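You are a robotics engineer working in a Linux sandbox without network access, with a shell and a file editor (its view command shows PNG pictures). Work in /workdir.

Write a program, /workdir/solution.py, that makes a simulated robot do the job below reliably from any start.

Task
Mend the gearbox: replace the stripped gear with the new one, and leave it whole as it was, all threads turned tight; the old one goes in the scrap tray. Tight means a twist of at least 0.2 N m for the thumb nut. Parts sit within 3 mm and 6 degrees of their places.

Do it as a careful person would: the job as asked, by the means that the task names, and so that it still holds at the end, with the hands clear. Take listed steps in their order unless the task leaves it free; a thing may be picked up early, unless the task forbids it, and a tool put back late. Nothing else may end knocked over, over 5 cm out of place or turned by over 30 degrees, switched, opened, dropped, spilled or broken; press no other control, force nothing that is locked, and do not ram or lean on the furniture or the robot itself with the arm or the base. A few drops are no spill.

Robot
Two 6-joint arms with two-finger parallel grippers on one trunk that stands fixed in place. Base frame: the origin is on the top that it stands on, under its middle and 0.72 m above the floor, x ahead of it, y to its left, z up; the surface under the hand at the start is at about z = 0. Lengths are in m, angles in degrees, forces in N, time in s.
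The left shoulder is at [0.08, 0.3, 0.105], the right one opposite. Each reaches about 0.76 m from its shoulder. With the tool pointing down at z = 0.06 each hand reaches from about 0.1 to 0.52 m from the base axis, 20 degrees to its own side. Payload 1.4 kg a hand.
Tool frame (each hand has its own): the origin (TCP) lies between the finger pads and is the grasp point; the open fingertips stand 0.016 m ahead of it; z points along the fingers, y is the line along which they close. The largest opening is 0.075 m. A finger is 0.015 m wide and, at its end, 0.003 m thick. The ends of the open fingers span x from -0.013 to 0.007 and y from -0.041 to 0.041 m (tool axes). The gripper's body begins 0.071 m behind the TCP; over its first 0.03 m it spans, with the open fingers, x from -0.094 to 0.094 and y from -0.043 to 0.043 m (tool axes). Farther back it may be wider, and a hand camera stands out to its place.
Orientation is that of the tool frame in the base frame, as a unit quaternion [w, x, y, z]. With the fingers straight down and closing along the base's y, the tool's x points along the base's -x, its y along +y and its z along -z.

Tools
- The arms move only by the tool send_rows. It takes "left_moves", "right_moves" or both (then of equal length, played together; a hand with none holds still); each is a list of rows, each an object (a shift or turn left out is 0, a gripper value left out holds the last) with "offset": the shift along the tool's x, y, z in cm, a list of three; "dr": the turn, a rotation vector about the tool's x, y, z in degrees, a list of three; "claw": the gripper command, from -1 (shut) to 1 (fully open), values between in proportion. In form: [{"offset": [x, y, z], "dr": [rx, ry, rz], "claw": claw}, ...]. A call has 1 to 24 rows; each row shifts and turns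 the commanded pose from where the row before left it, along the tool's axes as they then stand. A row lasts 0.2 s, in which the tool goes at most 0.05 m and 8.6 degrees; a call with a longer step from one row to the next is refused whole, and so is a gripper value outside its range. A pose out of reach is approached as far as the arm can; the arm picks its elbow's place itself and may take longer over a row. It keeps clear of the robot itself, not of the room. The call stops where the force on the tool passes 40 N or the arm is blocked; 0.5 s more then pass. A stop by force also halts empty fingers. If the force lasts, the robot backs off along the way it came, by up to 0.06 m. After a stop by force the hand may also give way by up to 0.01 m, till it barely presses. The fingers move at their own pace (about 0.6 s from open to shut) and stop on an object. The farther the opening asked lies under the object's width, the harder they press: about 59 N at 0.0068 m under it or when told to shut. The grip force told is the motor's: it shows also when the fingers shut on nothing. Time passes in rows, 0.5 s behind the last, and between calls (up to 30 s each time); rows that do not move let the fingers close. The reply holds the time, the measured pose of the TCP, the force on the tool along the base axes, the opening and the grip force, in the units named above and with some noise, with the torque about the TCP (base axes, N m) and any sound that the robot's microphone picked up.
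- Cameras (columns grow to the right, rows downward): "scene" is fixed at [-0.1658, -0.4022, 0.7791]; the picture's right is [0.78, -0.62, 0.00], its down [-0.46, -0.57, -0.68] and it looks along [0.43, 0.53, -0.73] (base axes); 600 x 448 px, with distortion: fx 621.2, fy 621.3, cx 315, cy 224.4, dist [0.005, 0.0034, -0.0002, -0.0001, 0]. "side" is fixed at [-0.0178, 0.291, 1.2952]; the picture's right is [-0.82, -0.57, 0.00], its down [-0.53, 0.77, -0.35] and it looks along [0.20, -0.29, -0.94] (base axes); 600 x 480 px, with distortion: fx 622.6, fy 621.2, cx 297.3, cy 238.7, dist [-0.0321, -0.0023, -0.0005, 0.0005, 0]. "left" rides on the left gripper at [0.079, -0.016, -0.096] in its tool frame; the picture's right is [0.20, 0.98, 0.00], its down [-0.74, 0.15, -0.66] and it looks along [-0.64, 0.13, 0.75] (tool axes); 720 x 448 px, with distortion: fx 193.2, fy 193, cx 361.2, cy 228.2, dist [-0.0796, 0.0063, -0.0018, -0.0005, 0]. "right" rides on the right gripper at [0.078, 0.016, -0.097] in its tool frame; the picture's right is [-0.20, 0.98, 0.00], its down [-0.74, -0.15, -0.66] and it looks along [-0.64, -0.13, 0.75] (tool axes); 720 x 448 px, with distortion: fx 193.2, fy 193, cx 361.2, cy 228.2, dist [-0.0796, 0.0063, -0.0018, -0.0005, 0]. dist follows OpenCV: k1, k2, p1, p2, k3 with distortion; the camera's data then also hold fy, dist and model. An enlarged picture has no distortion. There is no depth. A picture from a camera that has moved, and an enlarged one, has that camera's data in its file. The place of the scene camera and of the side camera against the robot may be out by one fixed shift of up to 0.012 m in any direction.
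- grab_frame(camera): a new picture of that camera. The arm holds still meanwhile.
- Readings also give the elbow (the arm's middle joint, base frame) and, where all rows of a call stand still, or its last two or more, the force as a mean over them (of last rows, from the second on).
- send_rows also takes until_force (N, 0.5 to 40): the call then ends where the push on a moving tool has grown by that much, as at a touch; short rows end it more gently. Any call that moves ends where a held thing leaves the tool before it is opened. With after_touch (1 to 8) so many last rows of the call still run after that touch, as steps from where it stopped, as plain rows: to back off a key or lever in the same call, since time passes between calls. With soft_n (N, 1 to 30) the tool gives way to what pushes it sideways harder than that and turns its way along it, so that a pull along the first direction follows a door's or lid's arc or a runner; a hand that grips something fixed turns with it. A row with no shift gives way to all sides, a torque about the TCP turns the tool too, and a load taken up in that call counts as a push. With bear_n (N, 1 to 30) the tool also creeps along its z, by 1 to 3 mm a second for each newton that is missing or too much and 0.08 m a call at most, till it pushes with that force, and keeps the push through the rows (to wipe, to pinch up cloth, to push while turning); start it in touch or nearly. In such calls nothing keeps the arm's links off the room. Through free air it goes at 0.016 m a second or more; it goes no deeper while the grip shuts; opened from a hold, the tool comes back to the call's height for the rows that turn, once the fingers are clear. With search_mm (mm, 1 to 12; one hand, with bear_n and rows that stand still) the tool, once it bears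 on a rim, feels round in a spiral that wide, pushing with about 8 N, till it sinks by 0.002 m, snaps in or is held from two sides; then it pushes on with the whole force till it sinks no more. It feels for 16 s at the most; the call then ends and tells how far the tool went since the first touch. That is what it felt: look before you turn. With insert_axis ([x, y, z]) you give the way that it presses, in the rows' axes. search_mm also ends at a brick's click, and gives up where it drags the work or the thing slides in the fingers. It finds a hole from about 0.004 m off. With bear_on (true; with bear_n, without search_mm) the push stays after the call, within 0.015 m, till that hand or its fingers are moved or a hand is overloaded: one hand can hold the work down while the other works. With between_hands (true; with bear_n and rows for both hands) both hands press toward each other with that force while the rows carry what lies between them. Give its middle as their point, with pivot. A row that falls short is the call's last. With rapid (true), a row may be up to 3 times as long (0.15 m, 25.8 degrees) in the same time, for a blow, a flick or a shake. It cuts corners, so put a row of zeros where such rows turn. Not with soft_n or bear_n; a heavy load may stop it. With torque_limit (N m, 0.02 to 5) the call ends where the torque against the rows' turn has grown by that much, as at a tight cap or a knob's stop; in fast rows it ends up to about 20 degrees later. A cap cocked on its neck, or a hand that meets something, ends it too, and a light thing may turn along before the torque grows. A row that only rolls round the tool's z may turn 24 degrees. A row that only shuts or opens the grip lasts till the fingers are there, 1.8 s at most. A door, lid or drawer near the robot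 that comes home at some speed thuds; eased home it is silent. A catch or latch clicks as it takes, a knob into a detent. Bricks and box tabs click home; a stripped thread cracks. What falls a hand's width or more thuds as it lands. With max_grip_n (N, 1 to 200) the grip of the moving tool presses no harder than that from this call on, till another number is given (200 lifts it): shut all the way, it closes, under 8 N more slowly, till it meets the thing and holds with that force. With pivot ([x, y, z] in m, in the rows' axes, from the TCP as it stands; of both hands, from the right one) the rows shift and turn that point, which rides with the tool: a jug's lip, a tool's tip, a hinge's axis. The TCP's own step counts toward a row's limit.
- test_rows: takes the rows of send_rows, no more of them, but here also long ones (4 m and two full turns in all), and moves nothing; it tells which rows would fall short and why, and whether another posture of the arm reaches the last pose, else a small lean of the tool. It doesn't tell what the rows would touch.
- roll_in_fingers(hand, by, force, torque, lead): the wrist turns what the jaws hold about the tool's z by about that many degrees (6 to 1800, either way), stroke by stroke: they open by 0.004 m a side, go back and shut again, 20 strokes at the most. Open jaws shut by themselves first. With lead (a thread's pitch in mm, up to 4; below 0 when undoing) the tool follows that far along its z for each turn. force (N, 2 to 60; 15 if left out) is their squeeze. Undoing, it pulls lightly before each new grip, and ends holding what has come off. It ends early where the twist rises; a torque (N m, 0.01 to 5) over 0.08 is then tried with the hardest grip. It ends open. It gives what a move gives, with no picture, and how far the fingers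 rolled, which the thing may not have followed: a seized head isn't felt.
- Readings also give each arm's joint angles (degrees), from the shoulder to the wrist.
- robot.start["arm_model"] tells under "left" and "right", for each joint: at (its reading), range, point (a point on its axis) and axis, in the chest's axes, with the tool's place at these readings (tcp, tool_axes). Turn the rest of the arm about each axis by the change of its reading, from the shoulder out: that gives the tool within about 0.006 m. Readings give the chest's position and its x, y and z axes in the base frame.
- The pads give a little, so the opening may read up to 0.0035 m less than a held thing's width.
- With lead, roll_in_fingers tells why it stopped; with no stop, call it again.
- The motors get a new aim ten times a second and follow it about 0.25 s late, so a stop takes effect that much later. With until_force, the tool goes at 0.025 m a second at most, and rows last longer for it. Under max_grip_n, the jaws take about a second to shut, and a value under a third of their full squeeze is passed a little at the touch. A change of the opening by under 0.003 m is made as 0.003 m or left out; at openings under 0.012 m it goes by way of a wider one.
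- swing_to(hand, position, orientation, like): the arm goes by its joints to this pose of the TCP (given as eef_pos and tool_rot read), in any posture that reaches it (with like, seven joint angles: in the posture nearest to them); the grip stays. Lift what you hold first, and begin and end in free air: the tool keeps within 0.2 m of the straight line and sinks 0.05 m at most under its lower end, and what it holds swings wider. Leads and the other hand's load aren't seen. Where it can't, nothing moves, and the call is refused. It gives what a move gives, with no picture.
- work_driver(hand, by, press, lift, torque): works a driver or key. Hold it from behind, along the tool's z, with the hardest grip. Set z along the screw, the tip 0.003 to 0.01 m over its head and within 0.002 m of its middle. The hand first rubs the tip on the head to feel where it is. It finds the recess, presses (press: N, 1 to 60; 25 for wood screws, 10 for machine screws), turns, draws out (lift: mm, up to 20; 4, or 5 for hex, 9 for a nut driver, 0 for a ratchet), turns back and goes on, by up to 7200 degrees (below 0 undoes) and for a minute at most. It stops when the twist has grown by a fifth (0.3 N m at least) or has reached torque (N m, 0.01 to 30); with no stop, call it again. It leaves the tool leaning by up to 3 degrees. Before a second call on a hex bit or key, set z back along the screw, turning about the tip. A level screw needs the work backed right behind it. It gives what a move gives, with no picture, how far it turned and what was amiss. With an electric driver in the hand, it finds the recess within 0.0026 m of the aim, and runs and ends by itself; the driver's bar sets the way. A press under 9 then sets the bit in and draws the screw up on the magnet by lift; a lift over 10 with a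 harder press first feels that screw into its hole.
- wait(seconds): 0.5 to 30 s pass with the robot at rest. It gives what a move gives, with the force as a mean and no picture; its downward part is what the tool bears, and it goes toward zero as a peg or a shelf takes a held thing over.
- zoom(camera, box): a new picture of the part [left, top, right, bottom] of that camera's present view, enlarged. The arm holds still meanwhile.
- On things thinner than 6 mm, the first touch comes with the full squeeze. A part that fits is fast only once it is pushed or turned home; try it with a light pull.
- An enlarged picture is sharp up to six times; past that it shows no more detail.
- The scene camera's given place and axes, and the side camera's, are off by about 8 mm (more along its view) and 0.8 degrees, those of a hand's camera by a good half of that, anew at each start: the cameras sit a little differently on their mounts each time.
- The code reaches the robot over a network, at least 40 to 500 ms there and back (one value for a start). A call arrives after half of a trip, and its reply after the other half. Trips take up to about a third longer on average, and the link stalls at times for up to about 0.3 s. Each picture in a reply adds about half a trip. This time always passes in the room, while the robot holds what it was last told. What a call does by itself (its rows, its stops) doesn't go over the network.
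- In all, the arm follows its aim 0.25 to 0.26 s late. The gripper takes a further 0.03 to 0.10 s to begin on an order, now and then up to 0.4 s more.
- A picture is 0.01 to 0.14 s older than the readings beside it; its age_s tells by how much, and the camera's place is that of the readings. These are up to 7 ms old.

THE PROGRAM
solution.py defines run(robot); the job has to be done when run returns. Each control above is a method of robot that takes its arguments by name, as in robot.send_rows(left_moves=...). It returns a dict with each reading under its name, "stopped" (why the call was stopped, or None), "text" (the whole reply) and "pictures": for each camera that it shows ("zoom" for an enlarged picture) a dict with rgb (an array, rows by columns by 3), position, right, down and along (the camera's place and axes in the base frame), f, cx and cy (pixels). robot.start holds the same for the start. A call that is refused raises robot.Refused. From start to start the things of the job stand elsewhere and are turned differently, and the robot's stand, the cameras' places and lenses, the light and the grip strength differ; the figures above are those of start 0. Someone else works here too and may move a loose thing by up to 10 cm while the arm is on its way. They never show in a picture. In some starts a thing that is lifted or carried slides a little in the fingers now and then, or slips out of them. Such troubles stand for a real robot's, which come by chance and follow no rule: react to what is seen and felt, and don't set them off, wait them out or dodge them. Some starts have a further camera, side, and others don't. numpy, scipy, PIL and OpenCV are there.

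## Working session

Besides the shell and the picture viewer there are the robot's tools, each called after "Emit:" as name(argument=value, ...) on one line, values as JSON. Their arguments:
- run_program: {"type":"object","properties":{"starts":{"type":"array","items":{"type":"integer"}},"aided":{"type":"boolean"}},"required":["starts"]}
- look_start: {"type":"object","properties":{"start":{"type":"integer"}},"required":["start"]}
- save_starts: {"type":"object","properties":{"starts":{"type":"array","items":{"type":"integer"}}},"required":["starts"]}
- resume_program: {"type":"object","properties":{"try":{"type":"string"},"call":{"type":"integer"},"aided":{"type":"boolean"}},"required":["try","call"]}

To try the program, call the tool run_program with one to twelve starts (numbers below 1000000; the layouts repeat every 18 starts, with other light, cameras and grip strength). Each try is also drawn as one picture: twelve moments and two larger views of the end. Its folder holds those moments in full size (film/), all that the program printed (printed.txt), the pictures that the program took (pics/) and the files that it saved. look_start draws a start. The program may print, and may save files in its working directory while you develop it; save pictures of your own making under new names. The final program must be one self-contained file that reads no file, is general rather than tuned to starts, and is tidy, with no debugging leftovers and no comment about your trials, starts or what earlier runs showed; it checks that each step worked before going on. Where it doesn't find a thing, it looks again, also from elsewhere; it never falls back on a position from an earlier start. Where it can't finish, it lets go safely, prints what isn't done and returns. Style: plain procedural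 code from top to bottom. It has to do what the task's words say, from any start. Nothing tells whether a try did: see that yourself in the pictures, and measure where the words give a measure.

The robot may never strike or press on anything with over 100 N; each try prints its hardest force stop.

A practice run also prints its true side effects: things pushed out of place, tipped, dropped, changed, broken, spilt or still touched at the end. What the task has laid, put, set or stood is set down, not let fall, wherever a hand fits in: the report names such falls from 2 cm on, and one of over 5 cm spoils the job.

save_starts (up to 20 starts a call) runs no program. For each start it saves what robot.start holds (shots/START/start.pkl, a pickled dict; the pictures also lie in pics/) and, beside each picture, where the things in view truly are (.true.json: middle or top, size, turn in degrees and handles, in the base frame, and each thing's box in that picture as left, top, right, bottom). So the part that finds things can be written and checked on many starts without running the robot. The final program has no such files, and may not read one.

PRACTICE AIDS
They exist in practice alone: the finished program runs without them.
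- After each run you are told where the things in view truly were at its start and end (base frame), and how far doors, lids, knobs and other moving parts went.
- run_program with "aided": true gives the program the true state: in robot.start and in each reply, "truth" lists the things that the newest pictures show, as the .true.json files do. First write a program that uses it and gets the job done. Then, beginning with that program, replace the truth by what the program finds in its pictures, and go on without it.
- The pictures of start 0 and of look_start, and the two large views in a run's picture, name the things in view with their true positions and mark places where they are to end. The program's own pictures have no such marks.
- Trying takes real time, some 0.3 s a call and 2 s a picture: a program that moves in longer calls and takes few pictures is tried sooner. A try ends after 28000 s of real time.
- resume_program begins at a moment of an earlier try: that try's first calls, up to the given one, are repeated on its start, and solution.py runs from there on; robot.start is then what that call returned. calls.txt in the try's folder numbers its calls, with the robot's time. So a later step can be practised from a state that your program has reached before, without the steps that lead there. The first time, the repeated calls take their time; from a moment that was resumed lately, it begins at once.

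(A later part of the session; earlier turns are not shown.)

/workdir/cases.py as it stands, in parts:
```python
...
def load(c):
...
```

```bash
cd /workdir; cat src/ga_stand.py src/h_fit.py src/j_main.py; cat dev/debug.py dev/full.py
```

```text
# ---------------------------------------------------------------- standing a fallen part up
# It is taken with the hand leaning one way and put down with the hand leaning the other, which is a quarter turn.

PAD = np.array([.002, 0, .012])


def plan_pick_up(world, name):
    """The arm and the grasp, across the fallen part's axis, with the fingers pointing most toward its foot."""
    kind, T = KINDS[name], part_pose(world, name)
    spins = np.arctan2(T[2, 1], T[2, 0]) + np.arange(0, 360, 15) * DEG
    choices = np.array(list(itertools.product(spins, np.arange(-180, 180, 4) * DEG)))
    poses = T @ np.array([pointing_down(*kind['waist'], spin, pitch) @ shift(*-PAD) for spin, pitch in choices])
    opening, floor = min(.075, kind['girth'] + leeway(world, name, T)), heights_of(name, T)[0]
    lifts = np.maximum(0, floor + .0015 - lowest_of_hand(poses, opening))
    poses[:, 2, 3] += lifts
    shut, own = hand_shape(kind['girth'] + .001), apply(T, skin_of(kind['body']))
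    usable = (np.abs(poses[:, 2, 1]) < np.sin(8 * DEG)) & (lifts < .004) & (poses[:, 2, 2] < -.5)
    usable[usable] = [clearance(tool, shut, own) > 0 for tool in poses[usable]]
    poses, best = poses[usable], (3 * HOPELESS, None, None)
    effort = .5 * np.maximum(0, np.abs(choices[usable, 1]) / DEG - 45) + lifts[usable] / MM
    for arm in world['arms'].values() if usable.any() else ():
        cost = effort + pose_costs(arm, poses, opening, .03, obstacles(world, [name]), floor)
        cost += 12 * is_screened(world, arm, name, waist_of(name, T), poses)
        best = min(best, (cost.min(), arm, inv(T) @ poses[cost.argmin()]), key=lambda plan: plan[0])
    say('PICK UP', name, best[0], best[2] is not None and tilt_of(inv(best[2])) / DEG)
    return best[1:]


def plan_put_up(world, arm):
    """The pose nearest to upright in which the arm can put the held part on a free place."""
    name = arm['holds']
    held, opening, leans = world['parts'][name]['in hand'], min(.075, arm['opening'] + .019), []
    for pitch in np.arange(-76, 77, 1.5) * DEG:
        T = pointing_down(0, 0, 0, 0, pitch) @ held
        T = shift(*-waist_of(name, T)[:2], -heights_of(name, T)[0]) @ T
        lift, tilt = max(0, .0005 - lowest_of_hand(T @ inv(held), opening)), tilt_of(T) / DEG
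        if lift < .003 and (name != 'motor' or tilt < 4 or abs(tilt - 93) < 2):
            leans.append((tilt / 2 + 15 * (tilt > 103) + lift / MM, pitch, raised(T, lift)))
    leans.sort(key=lambda lean: lean[0])
    yaws, points, best = np.arange(0, 360, 10) * DEG, obstacles(world), (3 * HOPELESS, None)
    for spot_cost, spot in free_spots(world, name, [arm['hand']])[:5]:
        for lean_cost, pitch, T in leans[:2] + leans[3:40:5]:
            if spot_cost + lean_cost < best[0]:
                goals = np.array([spot @ shift(yaw=yaw) @ T for yaw in yaws])
                cost = spot_cost + lean_cost + pose_costs(arm, goals @ inv(held), opening, .03, points)
                if tilt_of(T) > 60 * DEG:
                    again = np.array([pointing_down(*spot[:2, 3], .03, yaw - np.pi * (pitch > 0), .6) for yaw in yaws])
                    cost += np.minimum(20, pose_costs(arm, again, opening, .03, points))
                best = min(best, (cost.min(), goals[cost.argmin()]), key=lambda plan: plan[0])
    if best[1] is None:
        raise Setback('there is no free place for the %s' % name)
    say('PUT UP', name, best[0], tilt_of(best[1]) / DEG, best[1][:3, 3] * 1000)
    return best[1]


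def put_up(world, arm):
    """Puts the held part down as upright as it can be; how it then lies remains to be seen."""
    part = world['parts'][arm['holds']]
    set_down(world, arm, plan_put_up(world, arm))
    part['where'] = 'lost'


def stand_up(world, name):
    arm, grasp = plan_pick_up(world, name) if name != 'cover' else (None, None)
    if arm is None:
        raise NoWay('no hand can get at the fallen %s' % name)
    take(world, arm, name, grasp, KINDS[name]['girth'])
    put_up(world, arm)


# ---------------------------------------------------------------- fitting a part into the gearbox

def line_up(world, arm, spin, height):
    """Holds the part squarely over its seat. The cover hides the gearbox, which is first seen from beside it."""
    cover = arm['holds'] == 'cover'
    if cover:
        T = over_seat(world, arm, spin, height + .006)
        aside = box_pose(world)[:3, 1] * np.sign(box_pose(world)[:2, 1] @ (arm['point'][0, :2] - T[:2, 3]))
        travel(world, arm, shift(*.04 * aside) @ T)
        check_box(world, arm)
    travel(world, arm, over_seat(world, arm, spin, height + .003))
    check_hand(world, arm)
    for attempt in range(6):
        look_at_box(world, arm, widen=False) if cover else check_box(world, arm)
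        miss = untwist(shift(yaw=-spin) @ off_seat(world, arm))
        say('line up', arm['holds'], miss * UNIT)
        if np.linalg.norm(miss[:2]) < .0008 and np.linalg.norm(miss[3:]) < (.5 if cover else 1.2) * DEG or attempt == 5:
            return
        settle(world, arm, over_seat(world, arm, spin, height))


def bear_down(world, arm, spins, force, tremor=0.):
    """Pushes the held part down where it is, while turning it through these spins."""
    sync(world, arm)
    height = off_seat(world, arm)[2, 3]
    route = pushing(arm, [over_seat(world, arm, spin, height) for spin in spins], force)
    if tremor:
        route = route + quiver(tremor, len(route) - 1)
    play(world, arm, route, lead=not tremor)
    say('bear', np.max(force), untwist(off_seat(world, arm)) * UNIT, arm['force'])


def lower_to(world, arm, spin, end):
    """Lowers the held part step by step; gives the height over its seat at which it stopped."""
    for _ in range(12):
        aim = max(end, off_seat(world, arm)[2, 3] - .01)
        glide(world, arm, over_seat(world, arm, spin, aim), pace=.02)
        height = off_seat(world, arm)[2, 3]
        say('lower', aim * 1000, untwist(shift(yaw=-spin) @ off_seat(world, arm)) * UNIT, arm['force'])
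        if aim == end or height - aim > .004:
            break
    return height


def feel_for_mesh(world, arm, spin, swing):
    """Lifts the part off what it rests on, sets it down turned by swing and turns it back under a light push."""
    height = off_seat(world, arm)[2, 3]
    glide(world, arm, over_seat(world, arm, spin, height + .003), over_seat(world, arm, spin + swing, height + .003),
          over_seat(world, arm, spin + swing, height - .004), pace=.025)
    bear_down(world, arm, spin + swing * np.linspace(1, 0, 10), 4., .3 * DEG)


def aim_anew(world, arm, spin):
    """Lifts the part just off what it rests on, and centres it there."""
    height = off_seat(world, arm)[2, 3] + .005
    glide(world, arm, over_seat(world, arm, spin, height), pace=.03)
    for _ in range(3):
        settle(world, arm, over_seat(world, arm, spin, height), DEG, 10)
        check_box(world, arm)
        if np.linalg.norm(off_seat(world, arm)[:2, 3]) < .001:
            return


def slide_on(world, arm, spin, end=0.):
    """Brings the held part over its pin or into its hole, and down to the height end."""
    name = arm['holds']
    entry = KINDS[name]['entry'] - KINDS[name]['seat'][2, 3]
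    near = end + (.004 if name in SNAPPING else .002)
    for _ in range(4):
        line_up(world, arm, spin, entry + .005)
        height = lower_to(world, arm, spin, end - .003)
        turned, shaken = spin, False
        for swing, nudge in np.array([(8, 0), (-16, 1.5), (23, -1.5), (-11, 0), (15, 3), (-8, -3), (12, 0)]) * DEG:
            if height < near or height > entry - .002:
                break
            shaken = name == 'cover' or height < near + .0022 and not shaken
            if shaken:
                bear_down(world, arm, [turned] * 10, 6., .5 * DEG)
            elif name != 'motor' or height > .0078:
                feel_for_mesh(world, arm, spin, swing)
            if name == 'motor' and not shaken and off_seat(world, arm)[2, 3] > near:
                turned = spin + nudge
                aim_anew(world, arm, turned)
            height = lower_to(world, arm, turned, end - .003)
        if height < near:
            return turned
        draw_off(world, arm)
    raise Setback('the %s does not go on' % name)


def press_home(world, arm, spin):
    """Pushes ever harder till the part snaps in; tells whether that was heard."""
    world['heard'], force = '', 2
    while force < 30 and 'snap' not in world['heard']:
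        bear_down(world, arm, [spin] * 6, np.linspace(force, force + 4, 6))
        force += 4
    bear_down(world, arm, [spin] * 4, np.linspace(force, 2, 4))
    return 'snap' in world['heard']


def let_go(world, arm, rise=0.):
    name = arm['holds']
    world['parts'][name].update(where='box', rise=rise, twists=[])
    arm['holds'] = None
    glide(world, arm, tool_pose(arm), pace=.05)
    set_jaws(world, arm, KINDS[name]['width'] + .012)


def check_seat(world, arm, name):
    """Draws the open fingers off the part, and marks it as home if it is seen down on its seat."""
    part, kind = world['parts'][name], KINDS[name]
    set_jaws(world, arm, kind['width'] + .016)
    go(world, arm, raised(aim_of(arm), kind['height'] - kind['tip'] + .014), pace=.06)
    box_may_have_moved(world, .001)
    if not look_at_seat(world, arm, name):
        lose(world, name, 'the %s is not seen on its seat')
    if part['rise'] < (.003 if name in NUTS else .0018):
        part.update(placed='box', rise=0.)


def screw_down(world, arm, name):
    """Runs the nut down its thread in long strokes, then tightens it in short ones that feel the twist."""
    part = world['parts'][name]
    low, high = stroke_of(world, arm, name)
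    say('stroke', low / DEG, high / DEG)
    idle, twists, yaw, drags = [.07], part['twists'], low, 0
    for _ in range(110 + int(50 / (high - low))):
        if yaw - low < 16 * DEG:
            expected = part['rise']
            regrip_nut(world, arm, name, high)
            part['rise'] = (part['rise'] + expected) / 2
            yaw, box_yaw = high, world['state'][26]
        free = 2 * np.pi * (part['rise'] - .0006) / PITCH
        snug = bool(twists) and max(twists[-2:]) > .1
        step = min(yaw - low, max(free, 3 * DEG if snug else 14 * DEG))
        sink = PITCH * step / (2 * np.pi)
        stopped = False
        if step > 15 * DEG:
            swing_round(world, arm, name, yaw, yaw - DEG, force=3.)
            stopped = swing_round(world, arm, name, yaw - DEG, yaw - step, -sink, 3., torque_limit=.3)
            idle += [] if stopped else [arm['torque'][2]]
        else:
            swing_round(world, arm, name, yaw, yaw - step, -sink, 3.)
            twists.append(arm['torque'][2] - np.median(idle))
        say('turned', step / DEG, (tool_yaw(arm) - yaw + step) / DEG, arm['torque'][2], stopped, twists[-1:])
        part['rise'] -= sink
        yaw = low if stopped else yaw - step
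        if snug and step < 4 * DEG:
            box_may_have_moved(world, .002)
            seen = look_at_box(world, arm)
            dragged = wrap(box_yaw - world['state'][26]) > 2.5 * DEG
            drags += dragged
            if np.mean(twists[-2:]) > .38 / (1 + drags) or len(twists) > 7 and np.median(twists[-8:]) > .28:
                glide(world, arm, tool_pose(arm))
                return
            if dragged or not seen:
                yaw = low
    raise Setback('the %s is not tight' % name)


def put_in_box(world, arm):
    name = arm['holds']
    if name in NUTS:
        start = over_nut(world, name, stroke_of(world, arm, name)[1])
        slide_on(world, arm, yaw_of(inv(seat_pose(world, name)) @ start @ world['parts'][name]['in hand']), THREAD)
        let_go(world, arm, THREAD - .0005)
        screw_down(world, arm, name)
        return check_seat(world, arm, name)
    spin = yaw_of(inv(seat_pose(world, name)) @ plan_put(world, arm, seat_pose(world, name)))
    if name == 'blue gear':
        spin -= wrap(spin + world['parts'][name]['spin'], 12 * DEG)
    spin = slide_on(world, arm, spin)
    if name in SNAPPING:
        if not press_home(world, arm, spin):
            check_box(world, arm)
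            check_hand(world, arm)
            if off_seat(world, arm)[2, 3] > .001:
                raise Setback('the %s does not snap in' % name)
    else:
        bear_down(world, arm, [spin] * 8, 5., .3 * DEG)
    world['parts'][name]['spin'] += spin - wrap(spin, 90 * DEG) * (name == 'motor')
    let_go(world, arm)
    check_seat(world, arm, name)


def read_shaft(world, arm):
    """Sets the spool's turn to that of the output shaft's flats."""
    part = world['parts']['spool']
    take_turn(world, arm)
    away = seat_pose(world, 'spool')[:2, 3] - arm['point'][0, :2]
    for swivel in (0, .6, -.6):
        T = pointing_down(*seat_pose(world, 'spool')[:2, 3], over_box(world), np.arctan2(away[1], away[0]) + swivel)
        travel(world, arm, T, .06)
        check_box(world, arm)
        flats = shaft_turn(world, arm)
        say('shaft', flats, part['spin'])
        if flats is not None:
            part['spin'] += wrap(flats - part['spin'], 60 * DEG)
            return


# ---------------------------------------------------------------- the job

STRIP = ('spool', 'motor', 'collar') + NUTS + ('cover', 'spacer', 'blue gear')
BUILD = ('new gear', 'blue gear', 'spacer', 'cover') + NUTS + ('collar', 'motor', 'spool')
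STEPS = [(name, 'table') for name in STRIP] + [('stripped gear', 'tray')] + [(name, 'box') for name in BUILD]


def has_arrived(world, name, place):
    part = world['parts'][name]
    if place == 'tray':
        inside = np.abs(apply(inv(world['tray']), waist_of(name, part['T']))) < [.05, .03, .04]
        return part['where'] == 'table' and inside.all()
    return part['where'] == part['placed'] == place and not is_tipped(part_pose(world, name))


def park(world, name, onward=None):
    cost, arm, grasp, spot = plan_parking(world, name, onward)
    if cost > 2 * HOPELESS:
        raise NoWay('no hand can take the %s to a free place' % name)
    say('PARK', name, arm['hand'], cost, spot[:2, 3] * 1000, tilt_of(grasp @ inv(pointing_down(0, 0, 0))) / DEG)
    take(world, arm, name, grasp)
    stand_on(world, arm, spot)


def advance(world, name, place):
    """One move of a part toward its place; where no arm can do it alone, it goes by way of the table."""
    start = part_pose(world, name)
    if tilt_of(start) > 35 * DEG:
        return stand_up(world, name)
    if place == 'table' or is_tipped(start):
        return park(world, name)
    goal = seat_pose(world, name) if place == 'box' else raised(world['tray'], .004)
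    cost, arm, grasp = plan_move(world, name, start, goal)
    say('MOVE', name, place, arm and arm['hand'], cost, arm and tilt_of(grasp @ inv(pointing_down(0, 0, 0))) / DEG)
    if cost > HOPELESS or cost > 22 and name not in NUTS and plan_parking(world, name, goal)[0] < cost:
        return park(world, name, goal)
    if name in NUTS and world['parts'][name]['where'] == 'box':
        reach_for_nut(world, arm, name, stroke_of(world, arm, name)[1])
        screw_down(world, arm, name)
        return check_seat(world, arm, name)
    if name == 'spool':
        read_shaft(world, arm)
    take(world, arm, name, grasp)
    put_in_box(world, arm) if place == 'box' else put_in_tray(world, arm)


def back_off(world):
    """Lifts each hand straight up, an empty one with its fingers open."""
    for arm in world['arms'].values():
        if arm['holds'] and np.linalg.norm(off_seat(world, arm)[:2, 3]) < .008:
            draw_off(world, arm)
        T = tool_pose(arm)
        if T[2, 3] < .16:
            if not arm['holds']:
                set_jaws(world, arm, min(.075, arm['opening'] + .012))
            lost_aim(arm)
            goal = raised(T, min(.05, .16 - T[2, 3]))
            glide(world, arm, shift(.04 * is_barred(arm, goal[None])[0]) @ goal, pace=.05)


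def empty_hands(world):
    """Puts whatever a hand holds on a free place of the table."""
    for arm in world['arms'].values():
        name = arm['holds']
        if name:
            part = world['parts'][name]
            part['T'] = tool_pose(arm) @ part['in hand']
            look_in_hand(world, arm)
            goals = [(cost, plan_put(world, arm, T)) for cost, T in free_spots(world, name, [arm['hand']])]
            goals = [(cost + end_costs(world, arm, name, T, [inv(part['in hand'])])[0], T) for cost, T in goals]
            cost, goal = min(goals, key=lambda goal: goal[0], default=(np.inf, None))
            stand_on(world, arm, goal) if cost < 2 * HOPELESS else put_up(world, arm)


def take_stock(world, name):
    """Forgets what has barred the way, and looks at the table and the part afresh."""
    for arm in world['arms'].values():
        arm['barred'] = []
    map_table(world, tour_of_table(world))
    if world['parts'][name]['where'] == 'table':
        world['parts'][name]['where'] = 'lost'


def bring(world, name, place):
    """Works on one part until it is in its place, taking stock after each setback."""
    trouble = None
    for _ in range(14):
        try:
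            if trouble:
                back_off(world)
            if world['gearbox'] == 'lost':
                find_box(world)
            empty_hands(world)
            if isinstance(trouble, NoWay):
                take_stock(world, name)
            if world['parts'][name]['where'] == 'lost':
                find_part(world, name)
            if has_arrived(world, name, place):
                return
            advance(world, name, place)
            trouble = None
        except Setback as setback:
            trouble = setback
            say('SETBACK', setback)
    raise Unfinished(trouble or 'the %s does not stay in its place' % name)


def keep_room_for_cover(world):
    bare = dict(world, parts={name: part for name, part in world['parts'].items() if name not in STRIP[:5]})
    world['kept for cover'] = plan_parking(bare, 'cover')[3]


def withdraw(world):
    """Leaves both hands empty, open and clear of the work."""
    for action in (back_off, empty_hands):
        try:
            action(world)
        except (Setback, Unfinished) as trouble:
            print('While letting go:', trouble)
    for arm in world['arms'].values():
        try:
            travel(world, arm, rest_pose(arm), None if arm['holds'] else .075, .17)
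        except Setback as trouble:
            print('While withdrawing:', trouble)


def run(robot):
    world = new_world(robot)
    steps = list(STEPS)
    try:
        survey(world)
        if world['parts']['new gear']['where'] == 'lost':
            find_part(world, 'new gear')
        keep_room_for_cover(world)
        while steps:
            bring(world, *steps[0])
            if steps.pop(0)[0] == 'cover':
                world['kept for cover'] = None
        print('The gearbox is mended, and the stripped gear lies in the scrap tray.')
    except (Setback, Unfinished, robot.Refused) as trouble:
        print('Stopped: %s. Not done: %s.' % (trouble, ', '.join('%s to the %s' % step for step in steps)))
    withdraw(world)


# ======== development hooks
import pickle, time, os
from PIL import Image
np.set_printoptions(precision=2, suppress=True, linewidth=200)
UNIT = np.array([1000] * 3 + [1 / DEG] * 3)
DBG = {'n': 0, 'log': [], 'time': 0, 'pics': 0, 'text': ''}


def say(*a):
    with open('trace.txt', 'a') as f:
        print('[%d %.0fs]' % (DBG['n'], DBG['time']), *a, file=f)


def spy(robot, first=0):
    DBG['n'] = first

    class Spy:
        Refused = robot.Refused
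        start = robot.start

        def __getattr__(self, name):
            def method(**k):
                DBG['n'] += 1
                try:
                    r = getattr(robot, name)(**k)
                except robot.Refused as e:
                    say('REFUSED', name, e)
                    raise
                DBG['time'] = r.get('time', DBG['time'])
                DBG['text'] = r['text']
                extra = [l for l in r['text'].split('\n') if not l.startswith((' ', 'time', 'left_', 'right_', 'chest', 'taken', 'left joints', 'right joints', 'stops so far'))]
                if r['stopped'] or any(extra) and name not in ('zoom', 'grab_frame'):
                    say(name, (r['stopped'] or '')[:110], '|'.join(extra)[:300])
                for p in r.get('pictures', {}).values():
                    p['n'] = DBG['n']
                    p['file'] = 'p%04d.png' % DBG['n']
                    Image.fromarray(p['rgb']).save(p['file'], compress_level=1)
                DBG['log'].append({'n': DBG['n'], 'call': name, 'args': k, 'reply': {a: b for a, b in r.items() if a not in ('pictures', 'text')}})
                return r
            return method
    return Spy()


def lean(pic):
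    return {k: v for k, v in pic.items() if k not in ('rgb', 'tones', 'grain', 'colours')}


_find_shape = find_shape


def find_shape(pic, shape, guesses, others, spread, span):
    import sys
    fit = _find_shape(pic, shape, guesses, others, spread, span)
    f = sys._getframe(1)
    who = f.f_code.co_name
    if who in ('fit_part', '<listcomp>') and (who == 'fit_part' or f.f_back.f_code.co_name == 'fit_part') or DBG.get('quiet'):
        return fit
    note_fit(who, pic, shape, fit, guesses)
    return fit


_fit_part = fit_part


def fit_part(pic, name, guess, *a, **k):
    import sys
    fit = _fit_part(pic, name, guess, *a, **k)
    f = sys._getframe(1)
    f = f.f_back if f.f_code.co_name == '<listcomp>' else f
    if not DBG.get('quiet'):
        note_fit(f.f_code.co_name + ':' + name, pic, KINDS[name]['body'] + KINDS[name]['detail'], fit, [guess])
    return fit


def note_fit(who, pic, shape, fit, guesses):
    w = DBG.get('world')
    if 'n' in pic:
        say('  fit', who, 'p%d' % pic['n'], 'share %.2f good %d' % (fit['share'], fit['good']), untwist(inv(guesses[0]) @ fit['T']) * UNIT)
        DBG['log'].append({'n': DBG['n'], 'fit': who, 'shape': [f for f in shape], 'pic': lean(pic), 'T': fit['T'], 'guess': guesses[0], 'share': fit['share'], 'info': fit['info'],
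                           'inbox': [n for n, p in w['parts'].items() if p['where'] == 'box'] if w else [],
                           'arms': {h: {k: (v.copy() if hasattr(v, 'copy') else v) for k, v in a.items() if k in ('q', 'offset', 'mount', 'opening', 'holds', 'sent')} for h, a in w['arms'].items()} if w else {},
                           'inhand': {n: p['in hand'].copy() for n, p in w['parts'].items() if p['where'] == 'hand'} if w else {},
                           'box': box_pose(w) if w else None})


def checkpoint(world, tag=''):
    say('CHECKPOINT', tag)
    pickle.dump({k: v for k, v in world.items() if k != 'robot'}, open('ck%d.pkl' % DBG['n'], 'wb'))


def restore(robot, folder, n):
    world = pickle.load(open('/workdir/runs/%s/ck%d.pkl' % (folder, n), 'rb'))
    world['robot'] = spy(robot, n)
    DBG['world'] = world
    for a in world["arms"].values(): a.setdefault("lead", np.zeros(6)); a.setdefault("barred", [])
    return world


def snap(world, point, half=.07, camera='scene'):
    p = world['first'][camera]
    c = apply(inv(camera_pose(p)), point)
    u = project(p, c)
    h = half * p['f'] / c[2]
    world['robot'].zoom(camera=camera, box=[int(u[0] - h), int(u[1] - h * .75), int(u[0] + h), int(u[1] + h * .75)])
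    say('  snap', camera)


def dump():
    pickle.dump(DBG['log'], open('log.pkl', 'wb'))


def note_examined(world, name, view, pic, place, others, fits):
    import sys
    things = obstacles(world, ['leaflet', 'tray'])
    for f in fits[:1] + [f for f in fits if abs(f['pose'][:3, 2] @ fits[0]['pose'][:3, 2]) < .9 or name not in ('collar', 'spacer') and f['pose'][:3, 2] @ fits[0]['pose'][:3, 2] < .9][:1]:
        T = f['pose']
        say('  any way', name, 'p%d' % pic['n'], 'tilt %.0f share %.2f merit %.0f low %.0f clear %.0f colour %.2f' % (
            tilt_of(T) / DEG, f['share'], f['merit'], heights_of(name, T)[0] * 1000, 1000 * clearance(T, KINDS[name]['body'], things), f['colour']), T[:3, 3] * 1000)
    truth = [t for e in DBG['log'][-40:] if 'reply' in e and e['n'] == view['pic']['n'] for t in e['reply'].get('truth') or []]
    DBG['log'].append({'n': DBG['n'], 'examined': name, 'view': lean(view['pic']), 'pic': lean(pic), 'camera': view_pose(view), 'place': place, 'others': others,
                       'T': fits[0]['T'], 'truth': truth, 'hiding': view['hiding']})


_bring, _run, _new_world = bring, run, new_world


def bring(world, name, place):
    say('=====', name, place)
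    checkpoint(world, '%s %s' % (name, place))
    _bring(world, name, place)


def new_world(robot):
    DBG['world'] = _new_world(robot)
    return DBG['world']


def run(robot):
    try:
        _run(spy(robot))
    except Exception:
        import traceback; say(traceback.format_exc())
    finally:
        dump()
```

```bash
cd /workdir; cat story.sh; ./story.sh 047_start260 326 420 'zzzz' | cut -c1-220 | head -110
```

```text
#!/bin/bash
# story.sh run from to [extra grep -v pattern]: compact trace between call numbers
R=$(ls -d /workdir/runs/${1}* | tail -1)
awk -v a=$2 -v b=$3 '{n=substr($1,2)+0} n>=a && n<=b' $R/trace.txt | grep -v -e 'CHECKP' -e 'send_rows  stops so' -e 'swing_to  stops so' -e 'wait  stops' ${4:+-E -e "$4"} | sed -e 's/\(\.[0-9][0-9]\)[0-9]\{3,\}/\1/g' -e 's/ [0-9]*s\]/]/' -e 's/  */ /g' | cut -c1-${W:-140}
[327] pull 0.46 [-9.8 2.6 -1.2]
[331] fit look_at_box p331 share 0.77 good 364 [-0.28 0.58 0.23 0.06 0.04 -0.08]
[332] fit look_at_seat:nut by the motor p332 share 0.69 good 82 [ 0.06 0.27 0.06 -0.13 -0.14 -2.3 ]
[332] fit look_at_seat:nut by the motor p332 share 0.68 good 81 [ 0.09 0.26 3.03 -0.15 -0.15 -2.29]
[332] fit look_at_seat:nut by the motor p332 share 0.69 good 82 [ 0.05 0.28 -2.92 -0.11 -0.13 -2.3 ]
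[332] fit look_at_seat:nut by the motor p332 share 0.10 good 12 [ 0.15 0.1 1.24 0. 0.2 -1.31]
[332] rise nut by the motor 5.88 0.68
[332] regrip [-1.12 -1.63 2.98 0.25 -0.55 -2.28]
[336] pull 5.78 [ 0.1 0.1 -0.2]
[337] draw nut by the motor 0.011 [-1.89 5.17 23.88 1.34 0.2 -0.88] [-7.9 3.4 -2.4]
[338] fit look_in_hand:nut by the motor p338 share 0.11 good 12 [ 0.04 -1.23 -1.77 -0.31 -0.32 1.08]
[338] fit look_in_hand:nut by the motor p338 share 0.19 good 19 [-5.75 -3.98 -5.03 2.34 -0.09 12.27]
[338] fit look_in_hand:nut by the motor p338 share 0.13 good 13 [-5.36 -5.13 -4.41 0.67 -0.97 1.34]
[338] fit look_in_hand:nut by the motor p338 share 0.16 good 14 [-7.12 0.75 3.32 -1.3 -0.25 0.21]
[338] fit look_in_hand:nut by the motor p338 share 0.21 good 21 [-6.62 -4.14 -3.14 -0.18 1.55 -7.62]
[338] fit look_in_hand:nut by the motor p338 share 0.21 good 21 [-5.49 -3.73 -0.79 5.46 -2.98 11.73]
[338] fit look_in_hand:nut by the motor p338 share 0.20 good 21 [-6.82 -4.9 -4.93 -1.48 4.06 -0.51]
[339] swing_to stopped (left hand): the held thing left the tool; the commanded pose is now the measured one stopped (left hand): the held t
[339] SETBACK the nut by the motor has left the fingers
[343] travel 65.83 [305.04 186.2 190. ]
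[345] fit look_at_box p345 share 0.69 good 700 [-1.04 1.61 2.11 0.08 -0.78 0.38]
[346] fit look_at_seat:nut by the motor p346 share 0.32 good 38 [ 0.8 0.38 0.25 -0.36 0.24 9.9 ]
[346] fit look_at_seat:nut by the motor p346 share 0.28 good 33 [-0.02 -0.06 -2. -0.08 -0.06 -1.55]
[346] fit look_at_seat:nut by the motor p346 share 0.34 good 40 [-0.32 -0.16 2.47 0.26 0.04 -3.59]
[346] fit look_at_seat:nut by the motor p346 share 0.36 good 42 [-0.35 -0.22 -1.42 0.28 0.01 -4.12]
[347] fit look_at_box p347 share 0.68 good 704 [ 0.06 0.09 -0.02 -0.07 -0.07 -0.09]
[348] spot nut by the motor p348 0.29 [ 360. -560.]
[348] spot nut by the motor p348 0.09 [ 180. -136.]
[348] spot nut by the motor p348 0.18 [ 620. -512.]
[349] travel 23.36 [200. 400. 180.]
[351] travel 31.98 [ 370. -560. 150.5]
[353] spot nut by the motor p353 0.30 [ 380. -640.]
[353] spot nut by the motor p353 0.25 [ 332. -520.]
[353] spot nut by the motor p353 0.22 [ 316. -636.]
[354] fit fit_any_way:nut by the motor p354 share 0.58 good 133 [ 0.45 0.25 -0. -0.03 -0.04 0.9 ]
[354] fit fit_any_way:nut by the motor p354 share 0.58 good 132 [-0.81 -2.21 0.02 0.55 7.12 0.95]
[354] fit fit_any_way:nut by the motor p354 share 0.42 good 96 [ 3.38 -0.4 -0.58 0.2 -0.31 -2.4 ]
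[354] fit fit_any_way:nut by the motor p354 share 0.41 good 95 [ 5.59 -0.09 0.06 0.82 -6.99 -5.24]
[354] fit fit_any_way:nut by the motor p354 share 0.21 good 48 [ 4.27 -0.44 0.42 0.52 1.94 -3.67]
[354] fit fit_any_way:nut by the motor p354 share 0.21 good 49 [ 4.48 -0.57 0.55 0.96 -0.41 -4.97]
[354] fit fit_any_way:nut by the motor p354 share 0.19 good 43 [-0.62 -0.91 0.76 -1.77 -0.44 2.88]
[354] fit fit_any_way:nut by the motor p354 share 0.18 good 39 [-1.56 -1.02 0.83 -0.95 0.12 0.41]
[354] fit fit_any_way:nut by the motor p354 share 0.19 good 43 [ 3.75 1.69 0.06 1.09 -2.28 1.71]
[354] fit fit_any_way:nut by the motor p354 share 0.18 good 40 [ 0.7 -0.31 0.07 -0.56 -0.41 5.64]
[354] fit fit_any_way:nut by the motor p354 share 0.17 good 37 [ 2.3 -1.46 -1.61 -1.2 0.59 0.15]
[354] fit fit_any_way:nut by the motor p354 share 0.15 good 33 [ 1.51 -1.68 -1.23 -0.45 0.11 0.38]
[354] fit fit_any_way:nut by the motor p354 share 0.17 good 39 [-1.14 -0.97 -0.39 0.26 1.22 -1.8 ]
[354] fit fit_any_way:nut by the motor p354 share 0.18 good 40 [-0.96 -0.9 -0.39 0.09 0.15 -0.13]
[354] fit fit_any_way:nut by the motor p354 share 0.15 good 35 [ 0.43 -0.14 -3.7 -0.34 0.7 5.88]
[354] fit fit_any_way:nut by the motor p354 share 0.15 good 35 [-0.74 -0.14 -3.71 -0.28 -0.02 5.09]
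[354] fit fit_any_way:nut by the motor p354 share 0.15 good 34 [ 1.16 -0.16 2.01 0.66 -0.15 1.99]
[354] fit fit_any_way:nut by the motor p354 share 0.16 good 36 [ 2.2 -1.07 2.02 0.02 -0.93 5.59]
[354] fit fit_any_way:nut by the motor p354 share 0.13 good 29 [-0.3 -0.42 -0.11 -1.48 -1.98 -1.04]
[354] fit fit_any_way:nut by the motor p354 share 0.12 good 28 [ 0.44 -0.33 0.08 -0.58 -1. -0.4 ]
[354] any way nut by the motor p354 tilt 97 share 0.58 merit 51 low -3 clear 100 colour 0.32 [ 327.81 -514.62 12.18]
[354] any way nut by the motor p354 tilt 82 share 0.42 merit 22 low -5 clear 100 colour 0.35 [ 328.21 -528.71 7.44]
[354] FOUND nut by the motor [ 327.81 -514.62 12.18] 97.24 0.57 50.54
[354] PICK UP nut by the motor 17.50 104.00
[355] travel 19.43 [ 327.89 -529.76 57.61]
[356] lag 0.03 2.64
[357] fit look_at_part:nut by the motor p357 share 0.15 good 35 [ 0.39 -3.9 -13.05 1.5 -2.68 -1.96]
[357] SETBACK the nut by the motor is not where it was
[361] travel 90.5 [ 270.83 -468.92 190. ]
[363] fit look_at_box p363 share 0.00 good 0 [0. 0. 0. 0. 0. 0.]
[363] fit look_at_box p363 share 0.00 good 0 [0. 0. 0. 0. 0. 0.]
[363] fit look_at_box p363 share 0.00 good 0 [0. 0. 0. 0. 0. 0.]
[364] spot nut by the motor p364 0.17 [ 392. -636.]
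[364] spot nut by the motor p364 0.10 [ 236. -520.]
[364] spot nut by the motor p364 0.12 [ 184. -568.]
[365] travel 91.99 [ 397. -627.34 160.08]
[367] spot nut by the motor p367 0.39 [ 412. -532.]
[367] spot nut by the motor p367 0.38 [ 472. -532.]
[367] spot nut by the motor p367 0.25 [ 372. -624.]
[368] travel 48.06 [ 246. -520. 67.5]
[370] spot nut by the motor p370 0.45 [ 272. -636.]
[370] spot nut by the motor p370 0.21 [ 228. -520.]
[370] spot nut by the motor p370 0.14 [ 240. -640.]
[371] fit fit_any_way:nut by the motor p371 share 0.14 good 24 [-0.64 -0.33 -1.45 -0.91 3.82 0.72]
[371] fit fit_any_way:nut by the motor p371 share 0.12 good 21 [-1.75 -0.94 0.73 1.31 0.32 0.07]
[371] fit fit_any_way:nut by the motor p371 share 0.13 good 30 [-0.87 0.63 2.39 0.01 -1.8 1.53]
[371] fit fit_any_way:nut by the motor p371 share 0.11 good 25 [-2.11 -3.1 2.05 -0.69 -0.07 1.45]
[371] fit fit_any_way:nut by the motor p371 share 0.15 good 34 [-0.38 0.14 -0.13 0.57 -0.33 -1.86]
[371] fit fit_any_way:nut by the motor p371 share 0.15 good 34 [-0.36 0.13 -0.15 0.49 -0.42 -1.89]
[371] fit fit_any_way:nut by the motor p371 share 0.14 good 29 [ 0.09 0.18 0.22 2.01 -1.3 2.26]
[371] fit fit_any_way:nut by the motor p371 share 0.12 good 27 [-1.56 -0.02 0.64 1.23 -0.63 0.61]
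[371] fit fit_any_way:nut by the motor p371 share 0.14 good 25 [ 0.57 0.17 -0.08 1.81 -1.91 0.72]
[371] fit fit_any_way:nut by the motor p371 share 0.10 good 18 [ 0.07 -0.65 -1.92 0.31 -0.3 -2.17]
[371] fit fit_any_way:nut by the motor p371 share 0.12 good 28 [ 0.33 -0.01 0.21 -0.63 0.63 0.1 ]
[371] fit fit_any_way:nut by the motor p371 share 0.10 good 23 [-2.7 1.51 -0.28 0.07 0.3 0.1 ]
[371] fit fit_any_way:nut by the motor p371 share 0.11 good 20 [-0.06 -0.15 0.57 -1.17 0.64 1.05]
[371] fit fit_any_way:nut by the motor p371 share 0.11 good 20 [-0.33 0.42 1.17 -0.19 0.22 0.65]
[371] fit fit_any_way:nut by the motor p371 share 0.12 good 29 [ 1.46 3.61 -2.83 -1.86 -2.06 -6.15]
[371] fit fit_any_way:nut by the motor p371 share 0.10 good 23 [ 0.13 3.38 -1.82 0.74 0.24 0.33]
[371] fit fit_any_way:nut by the motor p371 share 0.16 good 30 [ 0.27 -0.18 -0.68 -1.07 -1.61 -0. ]
[371] fit fit_any_way:nut by the motor p371 share 0.17 good 30 [-0.85 -0.1 -1.01 -0.46 -0.1 -0.03]
[371] fit fit_any_way:nut by the motor p371 share 0.15 good 36 [-0.35 0.06 2.16 0.94 0.29 -0.6 ]
[371] fit fit_any_way:nut by the motor p371 share 0.14 good 34 [ 1.13 -0.1 -0.28 0.16 0.73 -0.9 ]
[371] any way nut by the motor p371 tilt 28 share 0.16 merit -25 low 1 clear 100 colour 0.19 [ 221.25 -519.46 3.87]
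[371] any way nut by the motor p371 tilt 0 share 0.17 merit -25 low 2 clear 100 colour 0.20 [ 224.9 -519.25 2.44]
[372] travel 90.5 [ 270.83 -468.92 190. ]
[374] fit look_at_box p374 share 0.27 good 295 [ 5.43 -1.7 -9.66 -1.84 -1.03 1.47]
[374] fit look_at_box p374 share 0.65 good 708 [ 8.81 11.53 -7.4 0.14 -1.31 7.47]
[375] spot nut by the motor p375 0.30 [ 368. -628.]
[375] spot nut by the motor p375 0.20 [ 260. -504.]
[375] spot nut by the motor p375 0.22 [ 208. -516.]
[376] travel 92.07 [ 373. -619.34 158.59]
[378] spot nut by the motor p378 0.38 [ 396. -524.]
[378] spot nut by the motor p378 0.38 [ 436. -524.]
[378] spot nut by the motor p378 0.22 [ 352. -616.]
[379] travel 47.94 [ 265. -495.34 67.5 ]
```

```bash
cd /workdir; R=$(ls -d runs/047_start260*); cat mont.py; python3 mont.py v/m.png 3 $R/p0332.png $R/p0338.png $R/p0345.png $R/p0348.png $R/p0353.png $R/p0354.png; ./story.sh 047_start260 290 337 'fit ' | tail -30
```

```text
import sys
from PIL import Image
out=sys.argv[1]; cols=int(sys.argv[2]); fs=sys.argv[3:]
ims=[Image.open(f).convert('RGB') for f in fs]
W=max(i.width for i in ims);H=max(i.height for i in ims)
rows=(len(ims)+cols-1)//cols
M=Image.new('RGB',(W*cols,H*rows))
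for k,i in enumerate(ims): M.paste(i,((k%cols)*W,(k//cols)*H))
M.save(out)
[296] rise nut by the motor 4.83 0.71
[296] regrip [-0.59 -1.05 2.75 0.31 -0.41 -2.05]
[300] pull 0.33 [-7.1 4.2 -1.4]
[305] rise nut by the motor 4.86 0.69
[305] regrip [-1.76 -2.23 2.23 0.1 -0.35 -2.15]
[309] pull 0.57 [-8.1 2.5 -2.3]
[314] rise nut by the motor 5.37 0.70
[314] regrip [-0.96 -1.15 1.03 0.24 -0.08 -2.12]
[318] pull 0.21 [-10.6 2.8 -2. ]
[323] rise nut by the motor 5.57 0.67
[323] regrip [-1.34 -2.12 1.63 0.35 -0.41 -2.2 ]
[327] pull 0.46 [-9.8 2.6 -1.2]
[332] rise nut by the motor 5.88 0.68
[332] regrip [-1.12 -1.63 2.98 0.25 -0.55 -2.28]
[336] pull 5.78 [ 0.1 0.1 -0.2]
[337] draw nut by the motor 0.011 [-1.89 5.17 23.88 1.34 0.2 -0.88] [-7.9 3.4 -2.4]
```

View /workdir/v/m.png

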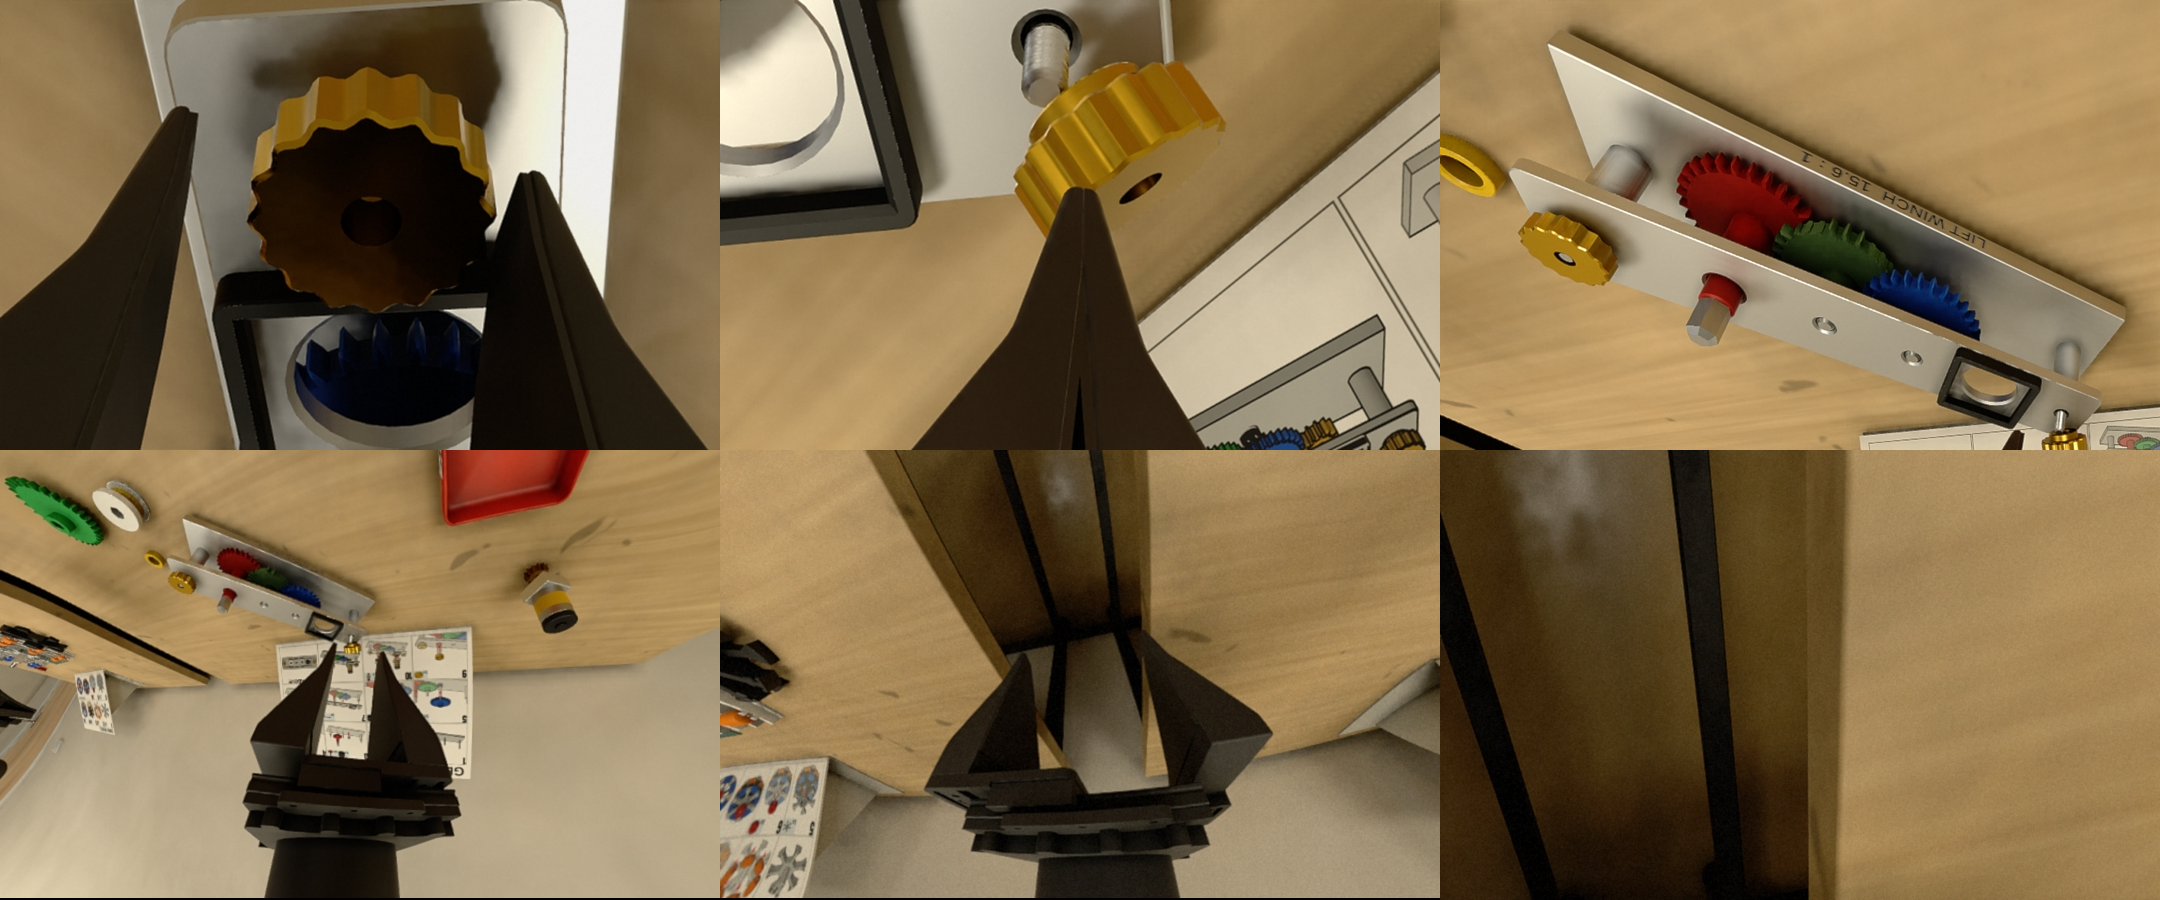

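```bash
cd /workdir; R=$(ls -d runs/047_start260*); cat > t30.py <<'E'
import pickle,sys,glob,numpy as np
np.set_printoptions(precision=2,suppress=True,linewidth=220)
R=glob.glob('runs/%s*'%sys.argv[1])[-1]; a,b=int(sys.argv[2]),int(sys.argv[3]); hand=sys.argv[4]; nm=sys.argv[5] if len(sys.argv)>5 else None
for e in pickle.load(open(R+'/log.pkl','rb')):
    if 'reply' in e and a<=e['n']<=b:
        r=e['reply']
        tr=[(t['name'],np.array(t.get('middle',t.get('top')))*1000, t.get('tilt')) for t in r.get('truth') or [] if nm and nm in t['name']]
        if hand+'_eef_pos' in r:
            k=e['args']; rows=k.get(hand+'_moves')
            print(e['n'],e['call'],len(rows) if rows else '',np.array(r[hand+'_eef_pos'])*1000,np.array(r[hand+'_joint angles'])[[0,1,3,4,5,6]],'op %.1f'%(r[hand+'_opening']*1000),np.array(r[hand+'_contact_force']),r['stopped'] or '')
        else: print(e['n'],e['call'],tr)
E
python3 t30.py 047_start260 318 340 left nut
```

```text
Traceback (most recent call last):
  File "/workdir/t30.py", line 7, in <module>
    tr=[(t['name'],np.array(t.get('middle',t.get('top')))*1000, t.get('tilt')) for t in r.get('truth') or [] if nm and nm in t['name']]
                   ~~~~~~~~~~~~~~~~~~~~~~~~~~~~~~~~~~~~~~^~~~~
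TypeError: unsupported operand type(s) for *: 'NoneType' and 'int'
```

```bash
cd /workdir; python3 - <<'E'
import pickle,glob
R=glob.glob('runs/047_start260*')[-1]
for e in pickle.load(open(R+'/log.pkl','rb')):
    if 'reply' in e and e['n']==338:
        print(e['reply']['truth'][:3])
E
```

```text
[{'name': 'gearbox base', 'centre': [0.364, 0.042, 0.038], 'size': [0.26, 0.08, 0.076], 'yaw': -134.0, 'tilt': 0, 'foot_top_z': [0.0, 0.076]}, {'name': 'output gear', 'centre': [0.322, -0.001, 0.054], 'size': [0.064, 0.064, 0.08], 'yaw': -134.0, 'tilt': 0, 'foot_top_z': [0.014, 0.094]}, {'name': 'spacer', 'centre': [0.381, 0.06, 0.019], 'size': [0.016, 0.016, 0.01], 'yaw': -134.0, 'tilt': 0, 'foot_top_z': [0.014, 0.024]}]
```

```bash
cd /workdir; sed -i "s/np.array(t.get('middle',t.get('top')))/np.array(t['centre'])/" t30.py; python3 t30.py 047_start260 318 340 left nut
```

```text
318 send_rows 1 [436.7 118.7  92.9] [ 27.8  41.4  54.9  80.8  88.2 -27.1] op 26.6 [-10.6   2.8  -2. ] 
319 send_rows 1 [437.9 118.6  93.3] [ 27.7  41.4  54.9  80.5  88.3 -27.1] op 26.6 [ 6.  -4.9  2.8] 
320 send_rows 1 [437.5 118.4  92. ] [ 27.7  41.3  55.3  80.2  88.3 -27.1] op 37.6 [ 2.7 -2.3  1.4] 
321 send_rows 6 [435.4 125.6  94.9] [  29.8   24.5   81.6   70.8   88.2 -114.2] op 37.6 [ 1.6 -2.4  1.1] 
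322 zoom [('thumb nut', array([441., 123.,  76.]), 0), ('thumb nut', array([286., -39.,  70.]), 0)]
323 zoom [('thumb nut', array([441., 123.,  76.]), 0), ('thumb nut', array([286., -39.,  70.]), 0)]
324 send_rows 1 [436.4 125.1  94.3] [  29.8   24.5   81.9   70.3   88.3 -114.2] op 37.6 [ 2.2 -2.3  0.6] 
325 send_rows 1 [437.4 124.3  94.2] [  29.7   24.4   81.9   70.    88.  -114.2] op 26.7 [ 2.5 -2.4  0.6] 
326 send_rows 15 [437.6 117.9  91.6] [ 27.8  41.2  55.6  80.   88.2 -27.1] op 26.7 [-7.   1.9  0.5] 
327 send_rows 1 [437.7 117.8  92. ] [ 27.8  41.7  54.6  80.7  88.2 -27.1] op 26.7 [-9.8  2.6 -1.2] 
328 send_rows 1 [438.6 117.   92.4] [ 27.8  41.8  54.4  80.6  88.2 -27.1] op 26.7 [ 2.7 -2.4  0.5] 
329 send_rows 1 [438.1 117.5  92.1] [ 27.8  41.3  55.4  80.   88.2 -27.1] op 37.6 [ 3.4 -1.7  0.7] 
330 send_rows 6 [436.4 125.   94.5] [  29.7   24.7   81.5   70.7   88.1 -114.2] op 37.6 [ 3.9 -4.9  1.2] 
331 zoom [('thumb nut', array([441., 123.,  76.]), 0), ('thumb nut', array([286., -39.,  70.]), 0)]
332 zoom [('thumb nut', array([441., 123.,  76.]), 0), ('thumb nut', array([286., -39.,  70.]), 0)]
333 send_rows 1 [436.8 124.8  94.3] [  29.7   24.7   81.5   70.5   88.2 -114.2] op 37.6 [-0.5 -0.6 -1. ] 
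334 send_rows 1 [437.6 123.9  94.8] [  29.7   24.6   81.5   70.2   88.  -114.2] op 26.8 [ 0.9 -3.2 -0.8] 
335 send_rows 15 [438.  118.4  95.8] [ 27.6  41.1  54.8  80.6  88.  -27.2] op 26.8 [-5.7  2.2 -2. ] 
336 send_rows 1 [439.7 118.2 101.7] [ 27.6  41.2  53.2  81.5  88.1 -27.3] op 26.8 [ 0.1  0.1 -0.2] 
337 send_rows 3 [442.5 116.8 114. ] [ 27.6  41.8  49.2  84.1  87.8 -28.2] op 27.9 [-7.9  3.4 -2.4] 
338 zoom [('thumb nut', array([453., 122.,  76.]), 48), ('thumb nut', array([286., -39.,  70.]), 0)]
339 swing_to  [445.7 114.9 115.2] [ 27.6  42.   48.6  83.7  87.9 -28.1] op 0.0 [ 1.  -0.3  0.6] stopped (left hand): the held thing left the tool; the commanded pose is now the measured one
340 send_rows 1 [445.5 114.8 115.9] [ 27.6  41.9  48.5  83.8  87.9 -28.1] op 12.0 [-2.9  1.8 -2.1] 
```

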